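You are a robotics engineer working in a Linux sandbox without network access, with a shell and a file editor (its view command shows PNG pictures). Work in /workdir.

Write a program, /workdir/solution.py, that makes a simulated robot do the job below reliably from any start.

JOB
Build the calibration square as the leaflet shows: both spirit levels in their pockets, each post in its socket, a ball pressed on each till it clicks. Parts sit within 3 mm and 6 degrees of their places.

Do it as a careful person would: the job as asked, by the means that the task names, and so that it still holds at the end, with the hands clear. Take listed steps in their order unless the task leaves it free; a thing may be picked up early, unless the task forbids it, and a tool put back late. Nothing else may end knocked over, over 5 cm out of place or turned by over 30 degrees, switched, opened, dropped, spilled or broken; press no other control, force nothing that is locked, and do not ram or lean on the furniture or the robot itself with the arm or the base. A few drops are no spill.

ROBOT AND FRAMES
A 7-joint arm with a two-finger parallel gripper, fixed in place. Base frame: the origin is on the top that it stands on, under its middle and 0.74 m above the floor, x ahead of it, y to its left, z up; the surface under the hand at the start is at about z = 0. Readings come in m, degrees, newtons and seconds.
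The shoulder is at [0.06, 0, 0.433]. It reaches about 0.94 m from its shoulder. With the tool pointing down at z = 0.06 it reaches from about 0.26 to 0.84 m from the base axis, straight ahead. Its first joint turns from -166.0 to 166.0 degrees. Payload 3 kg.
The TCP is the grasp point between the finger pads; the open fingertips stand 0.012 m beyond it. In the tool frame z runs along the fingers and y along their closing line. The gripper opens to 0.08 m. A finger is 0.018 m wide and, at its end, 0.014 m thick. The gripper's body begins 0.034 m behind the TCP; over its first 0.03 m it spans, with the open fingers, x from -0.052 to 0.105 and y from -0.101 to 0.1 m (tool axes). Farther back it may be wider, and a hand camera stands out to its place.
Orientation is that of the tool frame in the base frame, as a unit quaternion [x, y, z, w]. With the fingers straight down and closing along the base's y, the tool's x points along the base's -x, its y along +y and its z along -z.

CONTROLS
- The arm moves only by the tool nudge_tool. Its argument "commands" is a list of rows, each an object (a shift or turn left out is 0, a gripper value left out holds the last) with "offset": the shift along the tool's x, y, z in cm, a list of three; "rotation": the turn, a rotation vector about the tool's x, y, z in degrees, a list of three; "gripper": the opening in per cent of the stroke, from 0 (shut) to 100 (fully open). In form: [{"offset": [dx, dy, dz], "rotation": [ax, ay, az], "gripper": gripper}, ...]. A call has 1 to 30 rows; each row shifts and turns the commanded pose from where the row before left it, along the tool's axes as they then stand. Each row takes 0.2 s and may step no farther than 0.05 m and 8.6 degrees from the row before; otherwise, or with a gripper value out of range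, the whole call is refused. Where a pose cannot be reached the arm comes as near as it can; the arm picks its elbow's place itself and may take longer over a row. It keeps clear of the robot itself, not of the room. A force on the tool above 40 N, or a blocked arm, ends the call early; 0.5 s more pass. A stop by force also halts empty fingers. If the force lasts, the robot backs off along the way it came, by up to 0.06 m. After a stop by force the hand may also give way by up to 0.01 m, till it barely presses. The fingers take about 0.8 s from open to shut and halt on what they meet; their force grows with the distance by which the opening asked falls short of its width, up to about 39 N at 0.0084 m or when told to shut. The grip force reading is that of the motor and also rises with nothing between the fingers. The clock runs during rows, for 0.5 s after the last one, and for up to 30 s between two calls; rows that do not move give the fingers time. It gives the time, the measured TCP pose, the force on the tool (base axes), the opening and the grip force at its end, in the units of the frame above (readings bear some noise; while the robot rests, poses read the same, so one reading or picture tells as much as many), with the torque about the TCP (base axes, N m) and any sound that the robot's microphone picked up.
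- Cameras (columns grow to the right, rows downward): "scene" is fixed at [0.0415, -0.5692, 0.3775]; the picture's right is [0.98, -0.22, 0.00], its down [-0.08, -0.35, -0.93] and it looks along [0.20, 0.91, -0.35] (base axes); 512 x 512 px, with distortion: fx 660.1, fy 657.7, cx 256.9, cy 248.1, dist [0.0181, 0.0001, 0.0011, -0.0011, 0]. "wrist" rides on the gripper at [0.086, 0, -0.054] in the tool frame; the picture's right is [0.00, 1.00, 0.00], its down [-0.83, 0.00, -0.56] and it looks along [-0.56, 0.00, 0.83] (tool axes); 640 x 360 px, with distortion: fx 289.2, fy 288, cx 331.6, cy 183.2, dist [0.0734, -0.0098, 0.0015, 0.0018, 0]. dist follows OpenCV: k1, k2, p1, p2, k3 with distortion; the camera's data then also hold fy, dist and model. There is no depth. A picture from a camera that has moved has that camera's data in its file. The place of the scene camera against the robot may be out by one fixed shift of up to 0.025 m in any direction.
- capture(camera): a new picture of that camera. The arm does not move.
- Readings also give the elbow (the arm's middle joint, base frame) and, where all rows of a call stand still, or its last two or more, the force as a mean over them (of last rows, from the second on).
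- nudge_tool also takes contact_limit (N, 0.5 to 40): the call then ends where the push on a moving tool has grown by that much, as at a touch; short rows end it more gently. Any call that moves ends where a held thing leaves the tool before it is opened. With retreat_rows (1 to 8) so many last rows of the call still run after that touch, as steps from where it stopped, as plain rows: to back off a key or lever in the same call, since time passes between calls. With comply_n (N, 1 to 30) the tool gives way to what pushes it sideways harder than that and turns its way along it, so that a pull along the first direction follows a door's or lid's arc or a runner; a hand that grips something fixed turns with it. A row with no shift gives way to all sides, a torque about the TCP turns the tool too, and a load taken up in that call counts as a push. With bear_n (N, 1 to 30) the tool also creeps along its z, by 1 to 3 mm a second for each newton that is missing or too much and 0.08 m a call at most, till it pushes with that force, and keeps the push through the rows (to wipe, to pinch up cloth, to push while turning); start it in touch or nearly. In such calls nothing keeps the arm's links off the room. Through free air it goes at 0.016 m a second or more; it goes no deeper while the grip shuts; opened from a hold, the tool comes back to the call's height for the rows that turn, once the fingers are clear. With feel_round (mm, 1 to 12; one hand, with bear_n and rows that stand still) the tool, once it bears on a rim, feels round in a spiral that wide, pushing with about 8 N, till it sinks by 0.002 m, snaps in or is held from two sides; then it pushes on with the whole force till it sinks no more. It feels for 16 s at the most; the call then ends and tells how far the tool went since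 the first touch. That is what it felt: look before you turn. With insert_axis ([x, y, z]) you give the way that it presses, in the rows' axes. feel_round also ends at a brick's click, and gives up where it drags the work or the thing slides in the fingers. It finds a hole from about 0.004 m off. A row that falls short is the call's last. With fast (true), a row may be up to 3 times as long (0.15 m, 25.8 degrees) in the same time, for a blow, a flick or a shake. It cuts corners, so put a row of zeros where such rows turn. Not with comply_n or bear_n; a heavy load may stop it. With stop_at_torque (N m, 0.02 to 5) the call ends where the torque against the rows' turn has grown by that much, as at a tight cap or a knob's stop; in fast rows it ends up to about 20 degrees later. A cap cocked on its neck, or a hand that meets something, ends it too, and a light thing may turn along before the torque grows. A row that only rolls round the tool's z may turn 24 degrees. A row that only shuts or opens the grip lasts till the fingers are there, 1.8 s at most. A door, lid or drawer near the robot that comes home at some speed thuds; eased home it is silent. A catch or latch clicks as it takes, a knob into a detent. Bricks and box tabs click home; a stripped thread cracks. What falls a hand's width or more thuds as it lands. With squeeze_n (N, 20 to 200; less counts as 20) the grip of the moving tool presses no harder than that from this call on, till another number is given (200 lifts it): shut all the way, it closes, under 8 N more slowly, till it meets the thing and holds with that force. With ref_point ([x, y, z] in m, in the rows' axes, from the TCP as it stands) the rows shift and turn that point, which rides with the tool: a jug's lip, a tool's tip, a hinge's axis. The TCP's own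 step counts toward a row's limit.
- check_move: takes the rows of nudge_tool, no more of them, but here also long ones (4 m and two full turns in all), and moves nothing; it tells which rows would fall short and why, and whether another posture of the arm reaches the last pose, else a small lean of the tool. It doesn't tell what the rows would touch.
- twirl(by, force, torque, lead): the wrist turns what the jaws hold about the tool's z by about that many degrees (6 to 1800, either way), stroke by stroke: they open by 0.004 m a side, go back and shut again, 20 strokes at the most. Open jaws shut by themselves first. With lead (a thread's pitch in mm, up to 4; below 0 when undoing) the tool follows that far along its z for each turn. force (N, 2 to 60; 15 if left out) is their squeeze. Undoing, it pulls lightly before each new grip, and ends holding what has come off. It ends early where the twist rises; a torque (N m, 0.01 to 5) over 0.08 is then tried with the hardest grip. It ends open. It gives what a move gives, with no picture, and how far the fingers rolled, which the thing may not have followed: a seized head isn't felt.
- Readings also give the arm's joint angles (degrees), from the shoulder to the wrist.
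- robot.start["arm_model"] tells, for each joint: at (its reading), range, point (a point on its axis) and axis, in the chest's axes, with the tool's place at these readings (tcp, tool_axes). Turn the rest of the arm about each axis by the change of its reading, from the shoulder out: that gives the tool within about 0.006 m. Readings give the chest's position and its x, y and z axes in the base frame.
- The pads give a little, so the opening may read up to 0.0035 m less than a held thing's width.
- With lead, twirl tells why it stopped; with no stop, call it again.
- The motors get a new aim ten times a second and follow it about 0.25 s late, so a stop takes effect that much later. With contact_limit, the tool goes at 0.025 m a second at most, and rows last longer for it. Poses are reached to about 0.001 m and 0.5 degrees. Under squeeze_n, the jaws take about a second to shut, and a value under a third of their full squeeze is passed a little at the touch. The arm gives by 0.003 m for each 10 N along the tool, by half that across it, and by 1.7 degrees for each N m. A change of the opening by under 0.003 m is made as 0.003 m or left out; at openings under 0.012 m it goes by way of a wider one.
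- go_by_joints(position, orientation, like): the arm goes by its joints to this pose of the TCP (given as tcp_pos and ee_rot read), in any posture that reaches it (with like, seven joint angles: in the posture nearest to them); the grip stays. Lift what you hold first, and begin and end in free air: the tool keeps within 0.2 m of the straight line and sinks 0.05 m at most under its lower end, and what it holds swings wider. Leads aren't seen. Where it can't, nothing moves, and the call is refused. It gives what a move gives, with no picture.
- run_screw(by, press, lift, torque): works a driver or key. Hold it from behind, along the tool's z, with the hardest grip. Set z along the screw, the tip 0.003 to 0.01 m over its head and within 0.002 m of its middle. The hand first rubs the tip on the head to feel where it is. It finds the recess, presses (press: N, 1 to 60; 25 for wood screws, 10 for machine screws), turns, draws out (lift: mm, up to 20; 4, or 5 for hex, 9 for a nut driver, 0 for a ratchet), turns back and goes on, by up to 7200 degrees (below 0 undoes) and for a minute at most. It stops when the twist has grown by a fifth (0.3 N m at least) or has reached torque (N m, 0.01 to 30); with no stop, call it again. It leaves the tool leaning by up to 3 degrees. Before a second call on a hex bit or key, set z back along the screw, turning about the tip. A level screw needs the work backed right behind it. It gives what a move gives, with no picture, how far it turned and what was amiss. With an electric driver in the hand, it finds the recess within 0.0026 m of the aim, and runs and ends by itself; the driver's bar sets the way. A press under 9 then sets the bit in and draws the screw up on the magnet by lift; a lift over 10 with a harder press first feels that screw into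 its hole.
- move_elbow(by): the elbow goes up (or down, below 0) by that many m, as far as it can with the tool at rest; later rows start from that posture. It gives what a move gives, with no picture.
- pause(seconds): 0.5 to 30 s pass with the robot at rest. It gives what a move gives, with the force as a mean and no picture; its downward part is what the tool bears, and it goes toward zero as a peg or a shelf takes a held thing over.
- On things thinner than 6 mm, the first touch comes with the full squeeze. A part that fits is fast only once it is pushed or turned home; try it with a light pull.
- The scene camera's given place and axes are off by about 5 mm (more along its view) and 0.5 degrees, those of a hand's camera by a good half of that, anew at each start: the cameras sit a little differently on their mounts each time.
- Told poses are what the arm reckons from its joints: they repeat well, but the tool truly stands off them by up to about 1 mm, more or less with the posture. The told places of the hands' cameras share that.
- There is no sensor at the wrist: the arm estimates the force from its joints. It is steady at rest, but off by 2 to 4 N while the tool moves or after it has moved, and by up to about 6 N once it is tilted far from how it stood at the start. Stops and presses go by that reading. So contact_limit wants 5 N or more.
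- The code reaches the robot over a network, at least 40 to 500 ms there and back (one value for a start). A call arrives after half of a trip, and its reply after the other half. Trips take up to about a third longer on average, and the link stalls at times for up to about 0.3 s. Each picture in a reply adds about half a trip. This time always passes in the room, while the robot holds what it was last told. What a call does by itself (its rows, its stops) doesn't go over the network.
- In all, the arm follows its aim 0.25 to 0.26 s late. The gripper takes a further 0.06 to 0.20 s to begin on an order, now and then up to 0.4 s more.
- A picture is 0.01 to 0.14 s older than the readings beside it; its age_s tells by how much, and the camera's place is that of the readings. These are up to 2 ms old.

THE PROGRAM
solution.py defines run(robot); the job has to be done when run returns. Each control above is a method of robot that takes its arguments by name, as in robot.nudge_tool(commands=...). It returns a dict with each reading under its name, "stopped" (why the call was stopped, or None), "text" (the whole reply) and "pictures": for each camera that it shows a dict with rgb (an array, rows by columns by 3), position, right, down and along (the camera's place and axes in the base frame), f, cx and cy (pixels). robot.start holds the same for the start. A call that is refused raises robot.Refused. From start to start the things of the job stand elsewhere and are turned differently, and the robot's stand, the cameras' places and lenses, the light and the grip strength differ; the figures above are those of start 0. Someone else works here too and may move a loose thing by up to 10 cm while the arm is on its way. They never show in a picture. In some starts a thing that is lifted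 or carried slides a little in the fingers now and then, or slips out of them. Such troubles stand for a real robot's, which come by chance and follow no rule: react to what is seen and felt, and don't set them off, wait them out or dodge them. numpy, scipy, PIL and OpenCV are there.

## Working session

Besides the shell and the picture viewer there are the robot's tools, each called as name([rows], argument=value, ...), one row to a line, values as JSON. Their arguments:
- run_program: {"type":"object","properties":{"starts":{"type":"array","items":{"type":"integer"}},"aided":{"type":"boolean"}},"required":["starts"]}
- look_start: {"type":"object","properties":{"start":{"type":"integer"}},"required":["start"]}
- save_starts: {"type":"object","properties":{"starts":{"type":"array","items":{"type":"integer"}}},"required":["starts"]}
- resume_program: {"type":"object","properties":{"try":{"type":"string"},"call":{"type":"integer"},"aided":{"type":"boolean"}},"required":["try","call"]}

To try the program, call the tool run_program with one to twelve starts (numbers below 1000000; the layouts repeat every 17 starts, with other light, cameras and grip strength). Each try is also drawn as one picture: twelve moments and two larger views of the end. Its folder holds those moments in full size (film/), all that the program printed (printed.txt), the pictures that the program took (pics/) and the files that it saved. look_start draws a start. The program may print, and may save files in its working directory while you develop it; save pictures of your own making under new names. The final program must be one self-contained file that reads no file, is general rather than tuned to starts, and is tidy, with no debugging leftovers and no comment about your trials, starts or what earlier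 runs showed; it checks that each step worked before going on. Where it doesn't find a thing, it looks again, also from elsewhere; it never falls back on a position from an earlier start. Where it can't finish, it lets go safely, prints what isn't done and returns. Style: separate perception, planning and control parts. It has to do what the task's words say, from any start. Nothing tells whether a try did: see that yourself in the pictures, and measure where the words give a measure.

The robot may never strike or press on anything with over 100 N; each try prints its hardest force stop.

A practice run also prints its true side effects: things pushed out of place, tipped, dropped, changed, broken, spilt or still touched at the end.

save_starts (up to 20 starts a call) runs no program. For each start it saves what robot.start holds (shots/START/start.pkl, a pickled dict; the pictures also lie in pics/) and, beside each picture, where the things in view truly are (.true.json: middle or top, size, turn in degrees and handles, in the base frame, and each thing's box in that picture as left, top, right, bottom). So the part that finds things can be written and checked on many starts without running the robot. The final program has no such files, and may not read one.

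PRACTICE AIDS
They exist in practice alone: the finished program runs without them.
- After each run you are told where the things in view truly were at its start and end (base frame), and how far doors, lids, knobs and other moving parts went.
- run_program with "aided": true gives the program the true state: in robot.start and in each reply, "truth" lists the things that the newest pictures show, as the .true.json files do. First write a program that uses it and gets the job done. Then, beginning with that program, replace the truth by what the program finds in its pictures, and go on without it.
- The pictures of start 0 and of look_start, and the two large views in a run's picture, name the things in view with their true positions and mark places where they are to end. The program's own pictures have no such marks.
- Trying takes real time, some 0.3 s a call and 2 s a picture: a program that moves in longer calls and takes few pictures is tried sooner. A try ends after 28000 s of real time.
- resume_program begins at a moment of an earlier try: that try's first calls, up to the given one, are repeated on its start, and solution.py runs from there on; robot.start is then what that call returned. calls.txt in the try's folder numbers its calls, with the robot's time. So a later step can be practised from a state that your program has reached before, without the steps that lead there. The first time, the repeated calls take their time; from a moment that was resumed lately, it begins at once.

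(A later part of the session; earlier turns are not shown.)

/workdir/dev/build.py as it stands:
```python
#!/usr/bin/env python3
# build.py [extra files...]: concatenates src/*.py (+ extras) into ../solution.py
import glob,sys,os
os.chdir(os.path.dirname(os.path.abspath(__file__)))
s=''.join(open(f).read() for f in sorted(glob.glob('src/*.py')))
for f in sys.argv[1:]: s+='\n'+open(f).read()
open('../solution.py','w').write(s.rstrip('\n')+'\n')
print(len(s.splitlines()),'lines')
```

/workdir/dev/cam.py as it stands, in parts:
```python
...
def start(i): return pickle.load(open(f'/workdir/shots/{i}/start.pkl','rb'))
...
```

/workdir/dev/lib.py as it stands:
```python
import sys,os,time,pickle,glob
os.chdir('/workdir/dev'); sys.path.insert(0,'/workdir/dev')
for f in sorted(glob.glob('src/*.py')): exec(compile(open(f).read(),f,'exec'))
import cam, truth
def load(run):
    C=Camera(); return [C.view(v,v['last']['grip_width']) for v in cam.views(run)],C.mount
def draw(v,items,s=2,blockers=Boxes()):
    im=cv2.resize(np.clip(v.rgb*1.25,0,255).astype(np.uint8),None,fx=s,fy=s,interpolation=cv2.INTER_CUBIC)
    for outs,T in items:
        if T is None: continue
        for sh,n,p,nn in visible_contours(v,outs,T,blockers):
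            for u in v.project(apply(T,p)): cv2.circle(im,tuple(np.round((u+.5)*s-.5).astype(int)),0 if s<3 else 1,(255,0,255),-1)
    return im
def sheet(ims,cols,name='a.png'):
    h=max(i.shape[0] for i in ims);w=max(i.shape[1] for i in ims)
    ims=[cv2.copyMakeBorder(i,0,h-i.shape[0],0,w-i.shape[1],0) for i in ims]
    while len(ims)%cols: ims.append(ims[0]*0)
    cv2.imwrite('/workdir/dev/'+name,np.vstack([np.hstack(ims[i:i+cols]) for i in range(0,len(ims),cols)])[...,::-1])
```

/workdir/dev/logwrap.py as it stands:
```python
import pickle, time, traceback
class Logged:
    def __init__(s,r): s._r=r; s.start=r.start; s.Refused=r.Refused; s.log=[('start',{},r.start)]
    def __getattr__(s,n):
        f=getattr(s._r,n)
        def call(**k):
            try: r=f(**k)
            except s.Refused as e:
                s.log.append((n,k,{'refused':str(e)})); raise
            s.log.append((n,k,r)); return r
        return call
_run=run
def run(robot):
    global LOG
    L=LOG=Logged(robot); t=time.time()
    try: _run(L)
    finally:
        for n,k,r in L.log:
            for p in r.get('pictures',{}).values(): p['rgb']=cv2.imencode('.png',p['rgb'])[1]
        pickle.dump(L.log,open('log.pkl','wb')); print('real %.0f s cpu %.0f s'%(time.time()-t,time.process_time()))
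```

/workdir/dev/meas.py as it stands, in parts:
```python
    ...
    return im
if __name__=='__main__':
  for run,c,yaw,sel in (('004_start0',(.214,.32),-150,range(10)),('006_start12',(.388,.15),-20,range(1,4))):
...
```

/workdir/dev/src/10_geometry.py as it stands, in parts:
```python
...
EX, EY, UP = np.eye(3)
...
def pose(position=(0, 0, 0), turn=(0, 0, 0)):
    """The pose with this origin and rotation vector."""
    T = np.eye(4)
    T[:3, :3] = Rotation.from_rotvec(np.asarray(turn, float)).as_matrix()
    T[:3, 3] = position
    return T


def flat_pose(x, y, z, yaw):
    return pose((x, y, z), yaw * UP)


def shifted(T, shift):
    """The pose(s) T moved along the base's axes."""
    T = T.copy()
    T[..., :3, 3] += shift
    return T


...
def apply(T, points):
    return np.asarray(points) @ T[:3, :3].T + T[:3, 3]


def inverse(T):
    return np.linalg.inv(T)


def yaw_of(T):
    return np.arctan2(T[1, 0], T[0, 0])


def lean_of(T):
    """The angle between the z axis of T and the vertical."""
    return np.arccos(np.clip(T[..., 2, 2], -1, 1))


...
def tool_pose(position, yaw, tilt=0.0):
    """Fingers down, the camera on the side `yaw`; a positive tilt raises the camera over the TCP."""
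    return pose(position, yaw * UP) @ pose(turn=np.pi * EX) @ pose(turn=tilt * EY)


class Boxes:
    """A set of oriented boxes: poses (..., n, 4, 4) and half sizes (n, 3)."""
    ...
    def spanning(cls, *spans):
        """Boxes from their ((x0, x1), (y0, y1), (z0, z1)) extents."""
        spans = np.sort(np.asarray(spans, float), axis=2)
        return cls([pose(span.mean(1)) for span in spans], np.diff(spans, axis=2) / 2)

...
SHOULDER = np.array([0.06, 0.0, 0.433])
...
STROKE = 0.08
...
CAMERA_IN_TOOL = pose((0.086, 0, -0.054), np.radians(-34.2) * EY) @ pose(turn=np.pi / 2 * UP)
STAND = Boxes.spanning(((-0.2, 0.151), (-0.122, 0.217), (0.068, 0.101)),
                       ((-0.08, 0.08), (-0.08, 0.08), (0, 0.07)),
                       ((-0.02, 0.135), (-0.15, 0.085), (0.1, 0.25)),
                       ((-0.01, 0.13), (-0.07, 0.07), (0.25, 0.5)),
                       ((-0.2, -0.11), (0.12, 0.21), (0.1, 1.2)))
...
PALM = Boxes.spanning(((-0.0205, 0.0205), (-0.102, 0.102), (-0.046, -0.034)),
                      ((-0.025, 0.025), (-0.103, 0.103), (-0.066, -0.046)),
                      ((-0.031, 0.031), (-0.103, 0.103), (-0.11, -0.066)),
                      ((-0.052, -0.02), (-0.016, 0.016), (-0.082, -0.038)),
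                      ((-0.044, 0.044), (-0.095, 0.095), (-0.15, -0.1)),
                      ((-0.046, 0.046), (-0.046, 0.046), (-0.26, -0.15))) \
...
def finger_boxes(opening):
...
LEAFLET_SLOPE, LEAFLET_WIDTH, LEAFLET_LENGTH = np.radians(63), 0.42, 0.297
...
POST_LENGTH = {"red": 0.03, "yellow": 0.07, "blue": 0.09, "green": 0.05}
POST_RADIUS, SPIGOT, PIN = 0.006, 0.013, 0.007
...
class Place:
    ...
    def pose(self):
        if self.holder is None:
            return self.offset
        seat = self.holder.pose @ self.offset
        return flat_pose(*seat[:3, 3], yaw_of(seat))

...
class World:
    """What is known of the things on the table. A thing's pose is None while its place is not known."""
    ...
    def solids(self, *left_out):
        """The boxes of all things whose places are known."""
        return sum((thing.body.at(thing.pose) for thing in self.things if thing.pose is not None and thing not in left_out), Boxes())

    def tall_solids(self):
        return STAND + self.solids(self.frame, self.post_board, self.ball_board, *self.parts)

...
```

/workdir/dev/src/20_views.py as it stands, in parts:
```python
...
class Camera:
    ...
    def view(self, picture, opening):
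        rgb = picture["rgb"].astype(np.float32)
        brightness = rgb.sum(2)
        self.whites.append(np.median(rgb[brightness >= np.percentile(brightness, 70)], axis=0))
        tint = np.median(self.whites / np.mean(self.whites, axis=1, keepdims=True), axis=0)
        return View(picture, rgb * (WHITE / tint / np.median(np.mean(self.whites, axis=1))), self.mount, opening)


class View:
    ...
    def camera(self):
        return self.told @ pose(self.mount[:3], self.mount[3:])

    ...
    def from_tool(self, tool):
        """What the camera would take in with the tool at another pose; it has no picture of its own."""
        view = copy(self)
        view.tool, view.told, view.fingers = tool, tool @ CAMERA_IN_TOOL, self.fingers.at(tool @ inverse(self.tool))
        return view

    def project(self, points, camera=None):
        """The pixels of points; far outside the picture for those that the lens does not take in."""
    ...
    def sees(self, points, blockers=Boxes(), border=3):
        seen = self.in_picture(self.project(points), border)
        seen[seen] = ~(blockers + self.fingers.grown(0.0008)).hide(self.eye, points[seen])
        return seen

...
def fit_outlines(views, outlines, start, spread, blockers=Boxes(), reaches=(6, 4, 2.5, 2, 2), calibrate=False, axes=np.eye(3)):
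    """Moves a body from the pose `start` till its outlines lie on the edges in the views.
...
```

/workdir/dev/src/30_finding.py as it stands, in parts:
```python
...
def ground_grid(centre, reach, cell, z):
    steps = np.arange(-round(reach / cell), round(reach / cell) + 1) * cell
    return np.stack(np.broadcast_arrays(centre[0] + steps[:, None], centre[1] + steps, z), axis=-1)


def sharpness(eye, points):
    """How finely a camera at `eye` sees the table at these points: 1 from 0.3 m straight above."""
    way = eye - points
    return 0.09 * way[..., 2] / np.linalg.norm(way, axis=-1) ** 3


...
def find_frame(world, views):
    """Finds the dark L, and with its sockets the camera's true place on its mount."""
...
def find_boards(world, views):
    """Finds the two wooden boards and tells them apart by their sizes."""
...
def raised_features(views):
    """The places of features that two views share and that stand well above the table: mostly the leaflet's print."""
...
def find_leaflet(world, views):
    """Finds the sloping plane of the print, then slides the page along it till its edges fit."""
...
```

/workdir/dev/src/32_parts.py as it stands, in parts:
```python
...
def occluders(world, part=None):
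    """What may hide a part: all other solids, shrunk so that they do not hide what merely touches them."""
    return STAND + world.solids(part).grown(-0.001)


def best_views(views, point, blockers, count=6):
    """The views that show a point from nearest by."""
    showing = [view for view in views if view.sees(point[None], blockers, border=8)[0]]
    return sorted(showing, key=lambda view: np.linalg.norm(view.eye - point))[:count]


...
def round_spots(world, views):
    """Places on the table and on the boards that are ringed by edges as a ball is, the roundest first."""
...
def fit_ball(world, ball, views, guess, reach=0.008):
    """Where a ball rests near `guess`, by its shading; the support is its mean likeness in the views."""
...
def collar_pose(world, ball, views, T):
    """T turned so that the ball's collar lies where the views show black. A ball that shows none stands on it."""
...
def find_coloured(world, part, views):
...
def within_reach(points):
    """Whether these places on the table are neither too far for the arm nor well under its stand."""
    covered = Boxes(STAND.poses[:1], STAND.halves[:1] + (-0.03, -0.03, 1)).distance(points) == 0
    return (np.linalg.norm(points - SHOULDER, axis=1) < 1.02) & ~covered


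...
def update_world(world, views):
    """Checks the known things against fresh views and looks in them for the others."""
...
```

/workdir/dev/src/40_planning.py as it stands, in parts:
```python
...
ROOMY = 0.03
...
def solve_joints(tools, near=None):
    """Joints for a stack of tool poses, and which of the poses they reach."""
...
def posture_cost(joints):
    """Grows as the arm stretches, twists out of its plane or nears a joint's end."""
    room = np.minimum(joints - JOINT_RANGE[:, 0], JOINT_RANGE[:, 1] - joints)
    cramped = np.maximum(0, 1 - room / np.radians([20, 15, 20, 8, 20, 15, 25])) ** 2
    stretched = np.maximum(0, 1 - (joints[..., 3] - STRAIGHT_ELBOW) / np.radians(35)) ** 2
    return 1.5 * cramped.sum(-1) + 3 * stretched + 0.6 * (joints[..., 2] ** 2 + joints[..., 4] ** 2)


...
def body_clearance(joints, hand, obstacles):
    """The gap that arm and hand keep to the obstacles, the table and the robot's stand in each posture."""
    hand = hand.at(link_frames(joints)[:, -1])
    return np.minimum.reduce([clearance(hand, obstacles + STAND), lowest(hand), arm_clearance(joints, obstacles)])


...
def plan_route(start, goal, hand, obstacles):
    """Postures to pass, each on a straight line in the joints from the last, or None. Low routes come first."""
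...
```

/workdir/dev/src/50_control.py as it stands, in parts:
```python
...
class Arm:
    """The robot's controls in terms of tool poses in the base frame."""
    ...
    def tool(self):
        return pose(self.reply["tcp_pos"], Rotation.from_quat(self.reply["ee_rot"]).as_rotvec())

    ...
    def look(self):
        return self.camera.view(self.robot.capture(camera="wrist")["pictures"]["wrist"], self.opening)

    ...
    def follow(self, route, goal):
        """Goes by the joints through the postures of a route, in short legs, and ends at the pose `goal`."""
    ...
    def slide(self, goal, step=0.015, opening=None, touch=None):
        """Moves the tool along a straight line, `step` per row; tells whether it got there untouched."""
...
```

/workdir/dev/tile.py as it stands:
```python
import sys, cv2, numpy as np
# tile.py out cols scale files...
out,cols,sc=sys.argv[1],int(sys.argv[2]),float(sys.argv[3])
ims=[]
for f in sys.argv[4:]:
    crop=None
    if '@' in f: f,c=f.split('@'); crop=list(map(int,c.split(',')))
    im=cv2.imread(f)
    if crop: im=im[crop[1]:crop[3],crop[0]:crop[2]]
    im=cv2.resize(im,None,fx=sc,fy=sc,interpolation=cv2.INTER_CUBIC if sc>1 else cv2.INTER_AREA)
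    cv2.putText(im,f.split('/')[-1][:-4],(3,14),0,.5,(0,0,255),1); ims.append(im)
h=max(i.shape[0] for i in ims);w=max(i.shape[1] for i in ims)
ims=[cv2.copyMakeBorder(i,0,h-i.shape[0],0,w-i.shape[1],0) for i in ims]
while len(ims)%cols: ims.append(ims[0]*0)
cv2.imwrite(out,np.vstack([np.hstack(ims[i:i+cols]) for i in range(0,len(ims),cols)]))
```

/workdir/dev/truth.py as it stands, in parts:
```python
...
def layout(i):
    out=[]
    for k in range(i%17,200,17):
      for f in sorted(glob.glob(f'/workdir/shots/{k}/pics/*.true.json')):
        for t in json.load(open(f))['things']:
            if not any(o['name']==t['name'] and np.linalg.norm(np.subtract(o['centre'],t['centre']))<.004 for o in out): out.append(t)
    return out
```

```bash
cd /workdir/dev; cat > src/42_looking.py <<'E'
# ----- Where to look -----

OPEN_HAND = PALM + finger_boxes(STROKE)
UNSEEN_ROOM = Boxes.spanning(((-1.2, 1.2), (-1.2, 1.2), (0, 0.28)))
LOOKOUT_HEIGHT = 0.38
FULL_COVER = 1.2

Lookout = namedtuple("Lookout", "tool joints cover")


def obstacles(world, *left_out):
    """What the arm has to keep clear of; till the tall leaflet is found, that is all the room near the table."""
    return world.solids(*left_out) if world.leaflet.pose is not None else UNSEEN_ROOM


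def panorama(tool):
    """Tool poses that turn the camera all round, high over the place where the tool is."""
    position = np.append(tool[:2, 3], max(tool[2, 3], LOOKOUT_HEIGHT))
    heading = np.arctan2(position[1], position[0] - SHOULDER[0])
    return [tool_pose(position, heading + np.radians(turn), np.radians(5)) for turn in (95, 180, 270, 360)]


def cover(view, points, blockers):
    """How much a view tells of each point on the table."""
    return view.sees(points, blockers, border=12) * np.minimum(sharpness(view.eye, points), 0.6 * FULL_COVER)


def lookouts(world, centre):
    """Free tool poses round `centre` from which to view the table, and their joints."""
    reach, heights = (0.2, [LOOKOUT_HEIGHT]) if world.leaflet.pose is None else (0.42, [0.22, 0.34])
    spots = np.vstack([ground_grid(centre, reach, 0.1, z).reshape(-1, 3) for z in heights])
    radius = np.linalg.norm((spots - SHOULDER)[:, :2], axis=1)
    spots = spots[(np.linalg.norm((spots - centre)[:, :2], axis=1) < reach + 0.01) & (radius > 0.3) & (radius < 0.72)]
    if world.leaflet.pose is not None:
        spots = spots[apply(inverse(world.leaflet.pose), spots)[:, 1] < 0]
    tools = np.array([tool_pose(spot, np.radians(yaw), np.radians(12)) for spot in spots for yaw in range(0, 360, 60)])
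    joints, reached = solve_joints(tools)
    free = reached & (body_clearance(joints, OPEN_HAND, obstacles(world)) >= ROOMY) & (posture_cost(joints) < 1.5)
    return tools[free], joints[free]


def plan_looks(world, views, hints, joints, count):
    """The next few lookouts: those that add most to what the views tell of the places where things are likely."""
    centre = world.frame.pose[:3, 3] if world.frame.pose is not None else views[0].tool[:3, 3]
    known = np.array([thing.middle for thing in world.things if thing.pose is not None and thing is not world.leaflet] + [centre])
    points = ground_grid(centre, 0.72, 0.04, 0.01).reshape(-1, 3)
    points = points[within_reach(points)]

    def nearness(anchors, width):
        return np.exp(-np.linalg.norm((points[:, None] - anchors)[..., :2], axis=2).min(1) ** 2 / (2 * width ** 2))

    interest = 0.3 * nearness(centre[None], 0.3) + nearness(known, 0.1) + (12 * nearness(np.array(hints), 0.08) if hints else 0)
    doubtful = [part.middle for part in world.parts if part.pose is not None and part.place is None and not hints]
    points, interest = np.vstack([points, *doubtful]), np.append(interest, np.full(len(doubtful), 12.0))
    points, interest = points[interest > 0.05], interest[interest > 0.05]
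    blockers = world.tall_solids()
    covered = sum(cover(view, points, blockers) for view in views)
    options = [Lookout(tool, posture, cover(views[0].from_tool(tool), points, blockers)) for tool, posture in zip(*lookouts(world, centre))]
    eyes, chosen = [view.eye for view in views], []

    def worth(option):
        eye = (option.tool @ CAMERA_IN_TOOL)[:3, 3]
        gain = interest @ (np.exp(-2 * covered / FULL_COVER) * (1 - np.exp(-2 * option.cover / FULL_COVER)))
        return gain * min(1.0, np.linalg.norm(eyes - eye, axis=1).min() / 0.08) / (1 + 0.04 * np.abs(option.joints - joints).sum())

    while options and len(chosen) < count:
        chosen.append(max(options, key=worth))
        covered, joints = covered + chosen[-1].cover, chosen[-1].joints
        eyes.append((chosen[-1].tool @ CAMERA_IN_TOOL)[:3, 3])
    return chosen


E
cat > x_survey.py <<'E'
def run(robot):
    arm=Arm(robot); world=World()
    views=[arm.camera.view(robot.start['pictures']['wrist'],arm.opening)]
    tools=panorama(arm.tool)
    arm.slide(shifted(arm.aim,tools[0][:3,3]-arm.aim[:3,3]),step=.04)
    for T in tools:
        q,ok=solve_joints(T[None]); arm.follow([q[0]],T); views.append(arm.look())
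    for rnd in range(4):
        t=time.time(); update_world(world,views); t1=time.time()
        looks=plan_looks(world,views,[],arm.joints,3)
        print(len(views),'missing',[x.name for x in world.things if x.pose is None],'%.0f %.0f'%(t1-t,time.time()-t1))
        for l in looks:
            route=plan_route(arm.joints,l.joints,OPEN_HAND,obstacles(world))
            if route is None: print('no route'); continue
            arm.follow(route,l.tool); views.append(arm.look())
E
python build.py x_survey.py logwrap.py; cat > t3.py <<'E'
from lib import *
V,m=load('007_start9'); W=World(); update_world(W,V[:5]); t=time.time(); L=plan_looks(W,V[:5],[],np.radians([60,0,0,130,0,45,0]),3); print(time.time()-t,[l.tool[:3,3] for l in L])
V,m=load('007_start1'); W=World(); update_world(W,V[:5]); t=time.time(); L=plan_looks(W,V[:5],[],np.radians([60,0,0,130,0,45,0]),3); print(time.time()-t,[l.tool[:3,3] for l in L])
t=time.time(); print(plan_route(L[0].joints,L[1].joints,OPEN_HAND,obstacles(W)),time.time()-t)
E
python t3.py
```

```text
1348 lines
0.05504322052001953 [array([0.4875, 0.1989, 0.38  ]), array([0.4875, 0.2989, 0.38  ]), array([0.4875, 0.0989, 0.38  ])]
0.2591874599456787 [array([0.5747, 0.2299, 0.22  ]), array([0.5747, 0.3299, 0.34  ]), array([0.4747, 0.2299, 0.34  ])]
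[array([0.4549, 0.2871, 0.0713, 1.9372, 0.2366, 0.9317, 1.4276])] 0.005055665969848633
```

run_program(starts=[17,18,19,20,21,22,23,24,25])

```text
start 17: the program ran to its end; ended at 83 s after 48 calls; force stops 0; side effects: none; picture: runs/009_start17/film.png
truly, at the start (base frame, m): calibration frame middle [0.214, 0.32, 0.016], turned -150.0 degrees; spirit level middle [0.158, 0.09, 0.008], turned 156.0 degrees; spirit level middle [0.228, 0.13, 0.008], turned 123.0 degrees; red post middle [0.282, 0.583, 0.032], turned -110.0 degrees; yellow post middle [0.316, 0.677, 0.052], turned -110.0 degrees; green post middle [0.265, 0.536, 0.042], turned -110.0 degrees; blue post middle [0.299, 0.63, 0.062], turned -110.0 degrees; marker ball middle [0.344, -0.079, 0.01], turned 83.0 degrees; marker ball middle [0.27, -0.127, 0.01], turned -97.0 degrees; marker ball middle [0.207, -0.027, 0.01], turned -175.0 degrees; marker ball middle [0.374, 0.046, 0.01], turned 158.0 degrees; post board middle [0.291, 0.606, 0.01], turned -110.0 degrees
truly, at the end (base frame, m): calibration frame middle [0.214, 0.32, 0.016], turned -150.0 degrees; spirit level middle [0.158, 0.09, 0.008], turned 156.0 degrees; spirit level middle [0.228, 0.13, 0.008], turned 123.0 degrees; red post middle [0.282, 0.583, 0.032], turned -110.0 degrees; yellow post middle [0.316, 0.677, 0.052], turned -110.0 degrees; green post middle [0.265, 0.536, 0.042], turned -110.0 degrees; blue post middle [0.299, 0.63, 0.062], turned -110.0 degrees; marker ball middle [0.344, -0.079, 0.01], turned 83.0 degrees; marker ball middle [0.27, -0.127, 0.01], turned -97.0 degrees; marker ball middle [0.207, -0.027, 0.01], turned -175.0 degrees; marker ball middle [0.374, 0.046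, 0.01], turned 158.0 degrees; post board middle [0.291, 0.606, 0.01], turned -110.0 degrees; leaflet middle [0.535, 0.384, 0.133], turned -87.0 degrees
5 missing ['spirit level'] 28 0
8 missing ['spirit level'] 10 0
11 missing [] 9 1
14 missing [] 5 0
real 110 s cpu 22 s

start 18: the program ran to its end; ended at 71 s after 37 calls; force stops 0; side effects: none; picture: runs/009_start18/film.png
truly, at the start (base frame, m): calibration frame middle [0.414, 0.106, 0.016], turned -104.0 degrees; spirit level middle [0.377, 0.28, 0.008], turned -3.0 degrees; spirit level middle [0.617, 0.376, 0.008], turned -102.0 degrees; red post middle [0.314, 0.333, 0.032], turned 2.0 degrees; yellow post middle [0.214, 0.329, 0.052], turned 2.0 degrees; green post middle [0.363, 0.334, 0.042], turned 2.0 degrees; blue post middle [0.264, 0.331, 0.062], turned 2.0 degrees; marker ball middle [0.766, 0.31, 0.022], turned -54.0 degrees; marker ball middle [0.799, 0.18, 0.01], turned 27.0 degrees; marker ball middle [0.542, 0.325, 0.01], turned 81.0 degrees; marker ball middle [0.618, 0.134, 0.01], turned -172.0 degrees; leaflet middle [0.413, 0.532, 0.133], turned 3.0 degrees; post board middle [0.289, 0.332, 0.01], turned 2.0 degrees
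truly, at the end (base frame, m): calibration frame middle [0.414, 0.106, 0.016], turned -104.0 degrees; spirit level middle [0.377, 0.28, 0.008], turned -3.0 degrees; spirit level middle [0.617, 0.376, 0.008], turned -102.0 degrees; red post middle [0.314, 0.333, 0.032], turned 2.0 degrees; yellow post middle [0.214, 0.329, 0.052], turned 2.0 degrees; green post middle [0.363, 0.334, 0.042], turned 2.0 degrees; blue post middle [0.264, 0.331, 0.062], turned 2.0 degrees; marker ball middle [0.766, 0.31, 0.022], turned -54.0 degrees; marker ball middle [0.799, 0.18, 0.01], turned 27.0 degrees; marker ball middle [0.542, 0.325, 0.01], turned 81.0 degrees; marker ball middle [0.618, 0.134, 0.01], turned -172.0 degrees; post board middle [0.289, 0.332, 0.01], turned 2.0 degrees; leaflet middle [0.413, 0.532, 0.133], turned 3.0 degrees
5 missing [] 28 1
8 missing [] 9 1
11 missing [] 10 1
14 missing [] 6 1
real 105 s cpu 23 s

start 19: the program ran to its end; ended at 79 s after 42 calls; force stops 0; side effects: none; picture: runs/009_start19/film.png
truly, at the start (base frame, m): calibration frame middle [0.357, 0.214, 0.016], turned -83.0 degrees; spirit level middle [0.519, 0.185, 0.008], turned 40.0 degrees; spirit level middle [0.672, 0.163, 0.008], turned 91.0 degrees; red post middle [0.136, 0.415, 0.032], turned -35.0 degrees; yellow post middle [0.054, 0.472, 0.052], turned -35.0 degrees; green post middle [0.177, 0.387, 0.042], turned -35.0 degrees; blue post middle [0.095, 0.444, 0.062], turned -35.0 degrees; marker ball middle [0.756, 0.175, 0.01], turned -37.0 degrees; marker ball middle [0.628, 0.118, 0.01], turned 165.0 degrees; marker ball middle [0.54, 0.117, 0.01], turned -43.0 degrees; marker ball middle [0.553, 0.379, 0.01], turned 141.0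 degrees; leaflet middle [0.501, 0.524, 0.133], turned -4.0 degrees; ball board middle [0.66, 0.3, 0.009], turned 0.0 degrees
truly, at the end (base frame, m): calibration frame middle [0.357, 0.214, 0.016], turned -83.0 degrees; spirit level middle [0.519, 0.185, 0.008], turned 40.0 degrees; spirit level middle [0.672, 0.163, 0.008], turned 91.0 degrees; red post middle [0.136, 0.415, 0.032], turned -35.0 degrees; yellow post middle [0.054, 0.472, 0.052], turned -35.0 degrees; green post middle [0.177, 0.387, 0.042], turned -35.0 degrees; blue post middle [0.095, 0.444, 0.062], turned -35.0 degrees; marker ball middle [0.756, 0.175, 0.01], turned -37.0 degrees; marker ball middle [0.628, 0.118, 0.01], turned 165.0 degrees; marker ball middle [0.54, 0.117, 0.01], turned -43.0 degrees; marker ball middle [0.553, 0.379, 0.01], turned 141.0 degrees; ball board middle [0.66, 0.3, 0.009], turned 0.0 degrees
5 missing ['yellow post', 'blue post'] 19 1
8 missing [] 7 0
11 missing [] 7 0
14 missing [] 10 1
real 99 s cpu 18 s

start 20: the program ran to its end; ended at 99 s after 54 calls; force stops 0; side effects: none; picture: runs/009_start20/film.png
truly, at the start (base frame, m): calibration frame middle [0.102, -0.267, 0.016], turned -163.0 degrees; spirit level middle [0.062, -0.704, 0.008], turned -143.0 degrees; spirit level middle [0.159, -0.63, 0.008], turned -110.0 degrees; yellow post middle [0.34, 0.057, 0.052], turned -122.0 degrees; green post middle [0.261, -0.07, 0.042], turned -122.0 degrees; blue post middle [0.314, 0.015, 0.062], turned -122.0 degrees; marker ball middle [0.322, -0.268, 0.01], turned 86.0 degrees; marker ball middle [0.245, -0.645, 0.01], turned -118.0 degrees; marker ball middle [0.251, -0.719, 0.01], turned -177.0 degrees; marker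 ball middle [0.375, -0.359, 0.01], turned -33.0 degrees; leaflet middle [0.53, -0.289, 0.133], turned -88.0 degrees; ball board middle [0.3, -0.61, 0.009], turned -90.0 degrees
truly, at the end (base frame, m): calibration frame middle [0.102, -0.267, 0.016], turned -163.0 degrees; spirit level middle [0.062, -0.704, 0.008], turned -143.0 degrees; spirit level middle [0.159, -0.63, 0.008], turned -110.0 degrees; red post middle [0.287, -0.028, 0.032], turned -122.0 degrees; yellow post middle [0.34, 0.057, 0.052], turned -122.0 degrees; green post middle [0.261, -0.07, 0.042], turned -122.0 degrees; blue post middle [0.314, 0.015, 0.062], turned -122.0 degrees; marker ball middle [0.322, -0.268, 0.01], turned 86.0 degrees; marker ball middle [0.245, -0.645, 0.01], turned -118.0 degrees; marker ball middle [0.251, -0.719, 0.01], turned -177.0 degrees; marker ball middle [0.375, -0.359, 0.01], turned -33.0 degrees; post board middle [0.301, -0.006, 0.01], turned -122.0 degrees; leaflet middle [0.53, -0.289, 0.133], turned -88.0 degrees
5 missing ['yellow post', 'blue post'] 22 1
8 missing [] 7 1
11 missing [] 9 1
14 missing [] 6 1
real 114 s cpu 18 s

start 21: the program ran to its end; ended at 80 s after 36 calls; force stops 0; side effects: none; picture: runs/009_start21/film.png
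truly, at the start (base frame, m): calibration frame middle [0.49, 0.286, 0.016], turned -105.0 degrees; spirit level middle [0.04, 0.327, 0.008], turned -44.0 degrees; spirit level middle [0.148, 0.306, 0.008], turned -172.0 degrees; red post middle [0.784, 0.273, 0.032], turned 148.0 degrees; yellow post middle [0.869, 0.22, 0.052], turned 148.0 degrees; green post middle [0.742, 0.299, 0.042], turned 148.0 degrees; blue post middle [0.827, 0.247, 0.062], turned 148.0 degrees; marker ball middle [0.297, 0.331, 0.01], turned 163.0 degrees; marker ball middle [0.283, 0.28, 0.01], turned 74.0 degrees; marker ball middle [0.117, 0.267, 0.01], turned 34.0 degrees; marker ball middle [0.271, 0.209, 0.01], turned -23.0 degrees; leaflet middle [0.59, -0.053, 0.133], turned 168.0 degrees
truly, at the end (base frame, m): calibration frame middle [0.49, 0.286, 0.016], turned -105.0 degrees; spirit level middle [0.04, 0.327, 0.008], turned -44.0 degrees; spirit level middle [0.148, 0.306, 0.008], turned -172.0 degrees; red post middle [0.784, 0.273, 0.032], turned 148.0 degrees; yellow post middle [0.869, 0.22, 0.052], turned 148.0 degrees; green post middle [0.742, 0.299, 0.042], turned 148.0 degrees; blue post middle [0.827, 0.247, 0.062], turned 148.0 degrees; marker ball middle [0.297, 0.331, 0.01], turned 163.0 degrees; marker ball middle [0.283, 0.28, 0.01], turned 74.0 degrees; marker ball middle [0.117, 0.267, 0.01], turned 34.0 degrees; marker ball middle [0.271, 0.209, 0.01], turned -23.0 degrees
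5 missing ['leaflet', 'spirit level', 'spirit level', 'yellow post'] 22 0
8 missing ['leaflet', 'spirit level', 'spirit level'] 13 0
11 missing ['leaflet'] 12 0
14 missing ['leaflet'] 8 0
real 107 s cpu 27 s

start 22: the program ran to its end; ended at 101 s after 43 calls; force stops 0; side effects: none; picture: runs/009_start22/film.png
truly, at the start (base frame, m): calibration frame middle [0.532, -0.18, 0.016], turned 98.0 degrees; spirit level middle [0.233, -0.23, 0.008], turned 38.0 degrees; spirit level middle [0.242, -0.117, 0.008], turned -135.0 degrees; red post middle [0.774, -0.187, 0.032], turned -155.0 degrees; yellow post middle [0.865, -0.145, 0.052], turned -155.0 degrees; green post middle [0.729, -0.208, 0.042], turned -155.0 degrees; blue post middle [0.82, -0.166, 0.062], turned -155.0 degrees; marker ball middle [0.103, -0.27, 0.01], turned 119.0 degrees; marker ball middle [0.183, -0.237, 0.01], turned -121.0 degrees; marker ball middle [0.363, -0.375, 0.009], turned -140.0 degrees; marker ball middle [0.133, -0.371, 0.01], turned -12.0 degrees; leaflet middle [0.52, -0.486, 0.133], turned 179.0 degrees; ball board middle [0.283, -0.324, 0.009], turned -175.0 degrees
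truly, at the end (base frame, m): calibration frame middle [0.532, -0.18, 0.016], turned 98.0 degrees; spirit level middle [0.233, -0.23, 0.008], turned 38.0 degrees; spirit level middle [0.242, -0.117, 0.008], turned -135.0 degrees; red post middle [0.774, -0.187, 0.032], turned -155.0 degrees; yellow post middle [0.865, -0.145, 0.052], turned -155.0 degrees; green post middle [0.729, -0.208, 0.042], turned -155.0 degrees; blue post middle [0.82, -0.166, 0.062], turned -155.0 degrees; marker ball middle [0.103, -0.27, 0.01], turned 119.0 degrees; marker ball middle [0.183, -0.237, 0.01], turned -121.0 degrees; marker ball middle [0.363, -0.375, 0.009], turned -140.0 degrees; marker ball middle [0.133, -0.371, 0.01], turned -12.0 degrees; ball board middle [0.283, -0.324, 0.009], turned -175.0 degrees; leaflet middle [0.52, -0.486, 0.133], turned 179.0 degrees
5 missing [] 26 1
8 missing [] 8 1
11 missing [] 10 1
14 missing [] 5 1
real 117 s cpu 20 s

start 23: the program ran to its end; ended at 84 s after 42 calls; force stops 0; side effects: none; picture: runs/009_start23/film.png
truly, at the start (base frame, m): calibration frame middle [0.501, 0.084, 0.016], turned -133.0 degrees; spirit level middle [0.163, -0.189, 0.008], turned 147.0 degrees; spirit level middle [0.291, 0.004, 0.008], turned -91.0 degrees; red post middle [0.675, 0.308, 0.032], turned -159.0 degrees; yellow post middle [0.768, 0.344, 0.052], turned -159.0 degrees; green post middle [0.628, 0.29, 0.042], turned -159.0 degrees; blue post middle [0.722, 0.326, 0.062], turned -159.0 degrees; marker ball middle [0.242, -0.231, 0.01], turned 24.0 degrees; marker ball middle [0.201, -0.149, 0.01], turned 49.0 degrees; marker ball middle [0.29, 0.05, 0.01], turned -61.0 degrees; marker ball middle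 [0.388, -0.098, 0.022], turned -158.0 degrees
truly, at the end (base frame, m): calibration frame middle [0.501, 0.084, 0.016], turned -133.0 degrees; spirit level middle [0.163, -0.189, 0.008], turned 147.0 degrees; spirit level middle [0.291, 0.004, 0.008], turned -91.0 degrees; red post middle [0.675, 0.308, 0.032], turned -159.0 degrees; yellow post middle [0.768, 0.344, 0.052], turned -159.0 degrees; green post middle [0.628, 0.29, 0.042], turned -159.0 degrees; blue post middle [0.722, 0.326, 0.062], turned -159.0 degrees; marker ball middle [0.242, -0.231, 0.01], turned 24.0 degrees; marker ball middle [0.201, -0.149, 0.01], turned 49.0 degrees; marker ball middle [0.29, 0.05, 0.01], turned -61.0 degrees; marker ball middle [0.388, -0.098, 0.022], turned -158.0 degrees
5 missing ['leaflet', 'spirit level', 'spirit level'] 23 0
8 missing [] 8 0
11 missing [] 17 1
14 missing [] 6 0
real 112 s cpu 22 s

start 24: the program ran to its end; ended at 82 s after 44 calls; force stops 0; side effects: none; picture: runs/009_start24/film.png
truly, at the start (base frame, m): calibration frame middle [0.533, 0.269, 0.016], turned -38.0 degrees; spirit level middle [0.441, 0.141, 0.008], turned 65.0 degrees; spirit level middle [0.257, -0.151, 0.008], turned 114.0 degrees; red post middle [0.713, 0.384, 0.032], turned -119.0 degrees; yellow post middle [0.762, 0.472, 0.052], turned -119.0 degrees; green post middle [0.689, 0.341, 0.042], turned -119.0 degrees; blue post middle [0.738, 0.428, 0.062], turned -119.0 degrees; marker ball middle [0.429, -0.056, 0.01], turned 114.0 degrees; marker ball middle [0.534, -0.015, 0.01], turned -132.0 degrees; marker ball middle [0.429, 0.082, 0.01], turned -102.0 degrees; marker ball middle [0.342, 0.16, 0.01], turned 38.0 degrees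; ball board middle [0.382, -0.043, 0.009], turned -135.0 degrees; leaflet middle [0.72, -0.054, 0.133], turned -136.0 degrees
truly, at the end (base frame, m): calibration frame middle [0.533, 0.269, 0.016], turned -38.0 degrees; spirit level middle [0.441, 0.141, 0.008], turned 65.0 degrees; spirit level middle [0.257, -0.151, 0.008], turned 114.0 degrees; red post middle [0.713, 0.384, 0.032], turned -119.0 degrees; yellow post middle [0.762, 0.472, 0.052], turned -119.0 degrees; green post middle [0.689, 0.341, 0.042], turned -119.0 degrees; blue post middle [0.738, 0.428, 0.062], turned -119.0 degrees; marker ball middle [0.429, -0.056, 0.01], turned 114.0 degrees; marker ball middle [0.534, -0.015, 0.01], turned -132.0 degrees; marker ball middle [0.429, 0.082, 0.01], turned -102.0 degrees; marker ball middle [0.342, 0.16, 0.01], turned 38.0 degrees; post board middle [0.725, 0.406, 0.01], turned -119.0 degrees
5 missing [] 26 1
8 missing [] 6 1
11 missing [] 7 1
14 missing [] 5 0
real 103 s cpu 21 s

start 25: the program ran to its end; ended at 75 s after 37 calls; force stops 0; side effects: none; picture: runs/009_start25/film.png
truly, at the start (base frame, m): calibration frame middle [0.473, -0.202, 0.016], turned 101.0 degrees; spirit level middle [0.774, -0.258, 0.008], turned -10.0 degrees; spirit level middle [0.824, -0.342, 0.008], turned 156.0 degrees; red post middle [0.246, -0.21, 0.032], turned -22.0 degrees; yellow post middle [0.153, -0.173, 0.052], turned -22.0 degrees; green post middle [0.292, -0.228, 0.042], turned -22.0 degrees; blue post middle [0.199, -0.191, 0.062], turned -22.0 degrees; marker ball middle [0.827, -0.275, 0.01], turned -106.0 degrees; marker ball middle [0.822, -0.162, 0.01], turned -101.0 degrees; marker ball middle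 [0.702, -0.051, 0.01], turned 124.0 degrees; marker ball middle [0.707, -0.094, 0.022], turned -121.0 degrees; leaflet middle [0.453, 0.154, 0.133], turned -3.0 degrees
truly, at the end (base frame, m): calibration frame middle [0.473, -0.202, 0.016], turned 101.0 degrees; spirit level middle [0.774, -0.258, 0.008], turned -10.0 degrees; spirit level middle [0.824, -0.342, 0.008], turned 156.0 degrees; red post middle [0.246, -0.21, 0.032], turned -22.0 degrees; yellow post middle [0.153, -0.173, 0.052], turned -22.0 degrees; green post middle [0.292, -0.228, 0.042], turned -22.0 degrees; blue post middle [0.199, -0.191, 0.062], turned -22.0 degrees; marker ball middle [0.827, -0.275, 0.01], turned -106.0 degrees; marker ball middle [0.822, -0.162, 0.01], turned -101.0 degrees; marker ball middle [0.702, -0.051, 0.01], turned 124.0 degrees; marker ball middle [0.707, -0.094, 0.022], turned -121.0 degrees; ball board middle [0.76, -0.1, 0.009], turned 0.0 degrees
5 missing ['leaflet', 'spirit level', 'red post', 'blue post', 'green post'] 20 0
8 missing ['leaflet'] 11 0
11 missing ['leaflet'] 8 0
14 missing ['leaflet'] 14 0
real 104 s cpu 23 s
```

```bash
cd /workdir/dev; cat > t1.py <<'E'
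from lib import *
def middle(p): return apply(p.pose,(0,0,(POST_LENGTH[p.colour]+PIN-SPIGOT)/2)) if p.kind=='post' else p.pose[:3,3]
def report(W,s):
    L=truth.layout(s); out=[]; worst=0
    for p in W.things:
        if p.pose is None: out.append(p.name+' MISSING'); continue
        if p not in W.parts: continue
        c=middle(p); o=[t for t in L if t['name'].endswith(p.name)]
        t=min(o,key=lambda t:np.linalg.norm(t['centre']-c)); e=np.linalg.norm(c-t['centre'])*1000; lean=np.degrees(lean_of(p.pose))
        dy=((np.degrees(yaw_of(p.pose))-t['yaw']+90)%180-90) if p.kind=='level' else 0
        if e>3.5 or abs(lean-t['tilt'])>3 or abs(dy)>3 or t['tilt']: out.append('%s off %.0f lean %.0f yaw %.0f at %s'%(p.name,e,lean,dy,c.round(3)))
        else: worst=max(worst,e)
    return 'worst %.1f '%worst+'; '.join(out)
def job(run):
    s=int(run.split('start')[1]); V,m=load(run); W=World(); o=[]
    for n in (5,8,11,14,17):
        t=time.time(); update_world(W,V[:n]); o.append('%d %2d %.0fs %s'%(s,n,time.time()-t,report(W,s)))
    return '\n'.join(o[1:])
if __name__=='__main__':
    from multiprocessing import Pool
    cv2.setNumThreads(1)
    runs=[os.path.basename(r) for a in sys.argv[1:] for r in sorted(glob.glob('../runs/'+a))]
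    for o in Pool(2).imap(job,runs): print(o)
E
export OMP_NUM_THREADS=1; python t1.py '009_*'; python tile.py a.png 4 .75 $(ls ../runs/009_start25/pics/*wrist.png| head -16)
```

```text
17  8 6s worst 1.8 spirit level MISSING; ball off 2 lean 54 yaw 0 at [ 0.205 -0.027  0.01 ]; ball off 540 lean 0 yaw 0 at [0.435 0.582 0.01 ]; ball off 2 lean 56 yaw 0 at [ 0.268 -0.127  0.01 ]
17 11 3s worst 1.8 ball off 540 lean 0 yaw 0 at [0.435 0.583 0.01 ]; ball off 1 lean 54 yaw 0 at [ 0.269 -0.128  0.01 ]
17 14 3s worst 1.6 ball off 540 lean 0 yaw 0 at [0.435 0.583 0.01 ]; ball off 1 lean 54 yaw 0 at [ 0.269 -0.128  0.01 ]
17 17 3s worst 1.4 ball off 540 lean 0 yaw 0 at [0.435 0.583 0.01 ]; ball off 1 lean 54 yaw 0 at [ 0.269 -0.128  0.01 ]
18  8 6s worst 2.0 ball off 2 lean 55 yaw 0 at [0.766 0.31  0.022]
18 11 3s worst 1.9 ball off 1 lean 62 yaw 0 at [0.766 0.309 0.022]
18 14 3s worst 1.5 ball off 1 lean 70 yaw 0 at [0.766 0.308 0.022]
18 17 3s worst 1.3 ball off 1 lean 57 yaw 0 at [0.766 0.309 0.022]
19  8 3s worst 2.0 
19 11 3s worst 1.8 
19 14 3s worst 1.9 
19 17 3s worst 2.3 
20  8 3s worst 2.8 ball off 3 lean 58 yaw 0 at [ 0.253 -0.721  0.01 ]
20 11 3s worst 2.4 
20 14 3s worst 2.5 
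20 17 4s worst 2.1 
21  8 7s worst 2.5 leaflet MISSING; spirit level MISSING; spirit level MISSING; ball off 2 lean 55 yaw 0 at [0.118 0.266 0.01 ]
21 11 6s worst 2.9 leaflet MISSING
21 14 4s worst 2.6 leaflet MISSING
21 17 5s worst 2.5 leaflet MISSING
22  8 3s worst 1.6 spirit level off 18 lean 77 yaw 78 at [ 0.244 -0.226  0.022]; ball off 255 lean 55 yaw 0 at [-0.128 -0.162  0.01 ]
22 11 3s worst 1.3 spirit level off 15 lean 77 yaw 73 at [ 0.243 -0.225  0.018]; ball off 255 lean 68 yaw 0 at [-0.132 -0.172  0.01 ]
22 14 3s worst 1.3 spirit level off 14 lean 77 yaw 73 at [ 0.243 -0.225  0.016]; ball off 255 lean 62 yaw 0 at [-0.133 -0.172  0.01 ]
22 17 3s worst 1.3 spirit level off 12 lean 76 yaw 70 at [ 0.242 -0.224  0.013]; ball off 253 lean 64 yaw 0 at [-0.133 -0.179  0.01 ]
23  8 4s worst 3.4 ball off 4 lean 0 yaw 0 at [ 0.203 -0.146  0.01 ]; ball off 17 lean 0 yaw 0 at [ 0.391 -0.11   0.01 ]; ball off 4 lean 0 yaw 0 at [0.291 0.053 0.01 ]
23 11 6s worst 3.0 
23 14 3s worst 3.0 
23 17 3s worst 3.2 
24  8 3s worst 3.0 
24 11 3s worst 3.0 
24 14 3s worst 3.0 
24 17 3s worst 3.1 
25  8 4s worst 3.3 leaflet MISSING; ball off 1 lean 61 yaw 0 at [ 0.708 -0.094  0.022]
25 11 4s worst 2.9 leaflet MISSING; ball off 1 lean 64 yaw 0 at [ 0.708 -0.094  0.022]
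25 14 5s worst 3.0 leaflet MISSING
25 17 5s worst 3.3 leaflet MISSING
```

View /workdir/dev/a.png

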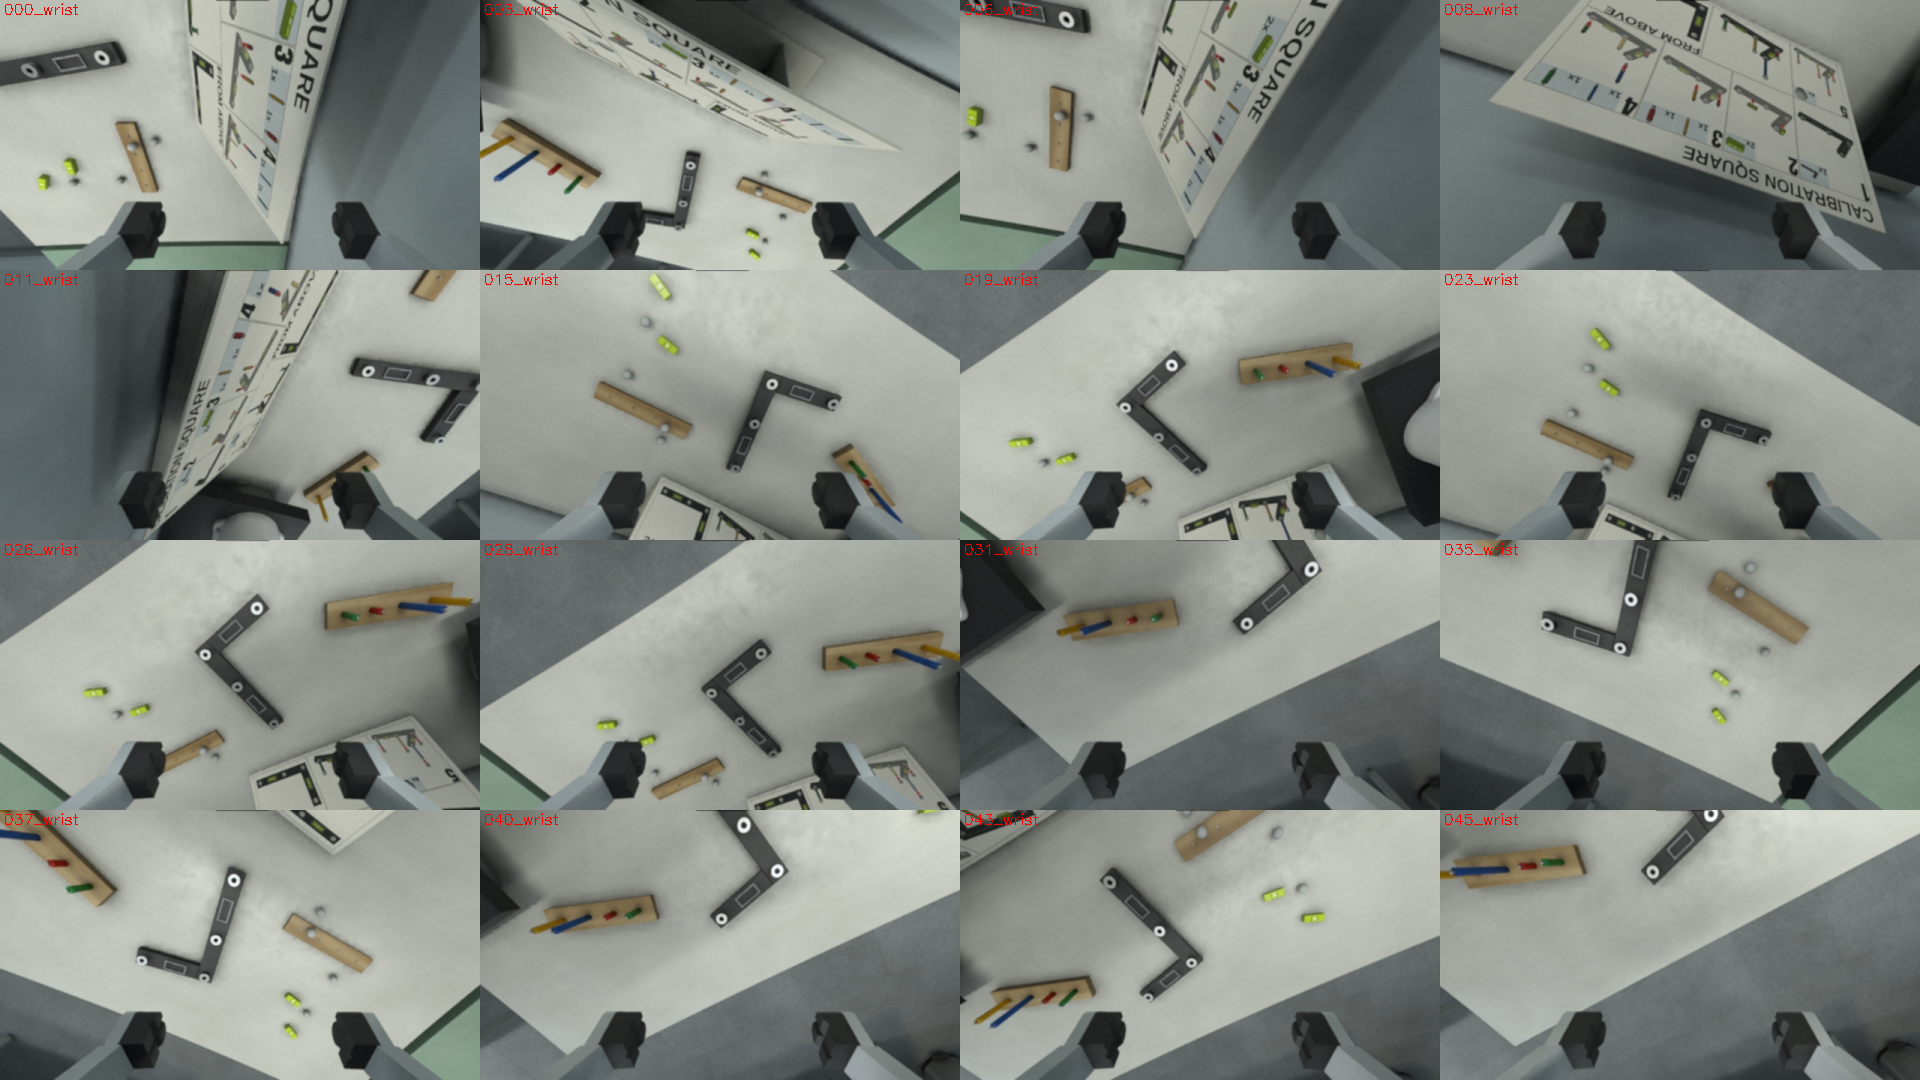

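```bash
cd /workdir/dev; cat > t2.py <<'E'
from lib import *
ims=[]
for s in range(17,26):
    V,m=load(f'009_start{s}'); W=World(); find_frame(W,V); L={t['name']:t for t in truth.layout(s)}
    find_leaflet(W,V); got=W.leaflet.pose is not None
    pts=raised_features(V)
    if 'leaflet' in L or got:
        T=W.leaflet.pose if got else flat_pose(*L['leaflet']['centre'][:2],0,np.radians(L['leaflet']['yaw']))@pose((0,-.0925,0))
        q=apply(inverse(T),pts); k=(np.abs(q[:,1]-q[:,2]/np.tan(LEAFLET_SLOPE))<.012)&(np.abs(q[:,0])<.25)
        c=np.linalg.lstsq(np.c_[q[k,2],np.ones(k.sum()),q[k,0]],q[k,1],rcond=None)[0]
        slope=pose(turn=LEAFLET_SLOPE*EX)
        f=fit_outlines(V,W.leaflet.outlines,T,[.008,.004,.004,.03,0,.03],STAND,(7,4,2,2),axes=T[:3,:3])
        d=inverse(T)@f.pose
        print(s,got,len(pts),k.sum(),'slope %.1f foot %.4f'%(np.degrees(np.arctan2(1,c[0])),c[1]),'fit %.2f'%f.support,d[:3,3],np.degrees(Rotation.from_matrix(d[:3,:3]).as_rotvec()))
        W.leaflet.pose=T
    find_boards(W,V)
    for p in W.levels+list(W.posts.values()): find_coloured(W,p,V)
    found=[]
    for spot in round_spots(W,V):
        sh=best_views(V,spot,occluders(W),4)
        if len(sh)>=2 and within_reach(spot[None])[0]: found.append((fit_ball(W,W.balls[0],sh,pose(spot)),sh))
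    B=np.array([t['centre'] for t in truth.layout(s) if t['name']=='marker ball']); seen=[]; o=[]
    for f,sh in sorted(found,key=lambda i:-i[0].support):
        c=f.pose[:3,3]
        if any(np.linalg.norm(c-x)<.014 for x in seen): continue
        seen.append(c); true=np.linalg.norm(B-c,axis=1).min()<.006
        if f.support>.4 or true: o.append('%s%.2f(%.1f)'%('T' if true else 'F',f.support,sum(sharpness(v.eye,c) for v in sh)))
        if (not true and f.support>.45) or (true and (f.support<.65 or lean_of(collar_pose(W,W.balls[0],sh,f.pose))>.1)):
            for v in (sh+sh)[:3]:
                u=v.project(c[None])[0]; M=np.array([[3,0,60-3*u[0]],[0,3,60-3*u[1]]])
                im=cv2.warpAffine(np.clip(v.rgb*1.3,0,255).astype(np.uint8),M,(120,120),flags=cv2.INTER_CUBIC); cv2.putText(im,'%d %s'%(s,o[-1]),(2,10),0,.35,(255,0,0),1); ims.append(im)
    print('    ',' '.join(o))
sheet(ims,15)
E
python t2.py
```

```text
17 True 569 532 slope 59.9 foot -0.0079 fit 1.00 [ 0.0001 -0.0036  0.0064] [-3.0687  0.     -0.0035]
     T0.86(2.1) T0.82(2.0) T0.71(2.7) F0.68(1.4) F0.62(0.3) T0.60(3.2) F0.57(0.3) F0.57(0.4) F0.46(0.3) F0.42(0.3)
18 True 647 598 slope 59.8 foot -0.0116 fit 0.58 [-0.0003 -0.0015  0.0015] [-0.6496  0.      0.6973]
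     T0.80(2.1) T0.74(2.3) T0.73(1.9) T0.59(2.6)
19 True 474 445 slope 60.2 foot -0.0064 fit 0.96 [-0.0005 -0.0018  0.0064] [-3.117  -0.     -0.1399]
     T0.82(2.3) T0.79(1.7) T0.58(3.1) T0.58(2.3) F0.46(0.2)
20 True 412 398 slope 60.5 foot -0.0074 fit 0.91 [-0.0008 -0.0029  0.0065] [-3.0955  0.     -0.4775]
     T0.83(1.8) T0.81(1.7) T0.73(1.7) T0.72(2.1) F0.46(1.3)
21 False 228 158 slope 59.7 foot -0.0077 fit 0.55 [ 0.0007 -0.0012  0.0031] [-0.4071 -0.      0.112 ]
     T0.77(1.1) T0.68(1.7) T0.64(1.6) T0.64(1.7) F0.46(0.3) F0.41(0.2) F0.40(0.2)
22 True 662 562 slope 60.0 foot -0.0079 fit 0.92 [ 0.0007 -0.0037  0.0066] [-2.9513 -0.      0.0377]
     T0.80(2.0) T0.73(2.1) T0.70(2.4) F0.66(0.3) F0.64(0.6) F0.61(0.3) F0.60(0.7) F0.55(0.1) F0.51(0.4) F0.50(0.3) T0.49(2.0) F0.48(0.6)
23 True 943 898 slope 60.5 foot -0.0070 fit 0.99 [-0.0001 -0.0037  0.0062] [-3.0113  0.     -0.0309]
     T0.81(1.3) T0.81(1.3) F0.72(0.3) T0.71(2.2) T0.68(1.7) F0.64(0.4) F0.63(0.3) F0.53(0.4) F0.50(0.4)
24 True 226 179 slope 59.3 foot -0.0104 fit 1.00 [-0.0005 -0.0046  0.0072] [-2.7036 -0.      0.015 ]
     T0.74(1.5) T0.73(1.9) T0.73(2.1) F0.63(0.3) F0.61(0.3) T0.60(2.4) F0.59(0.5) F0.57(0.3) F0.50(0.7) F0.49(0.3) F0.49(0.5) F0.46(0.3) F0.42(0.5)
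25 False 253 175 slope 59.8 foot -0.0078 fit 0.55 [-0.0003  0.0012  0.002 ] [-0.0735 -0.      0.3743]
     T0.81(1.7) T0.77(1.4) T0.68(1.4) T0.67(1.3)
```

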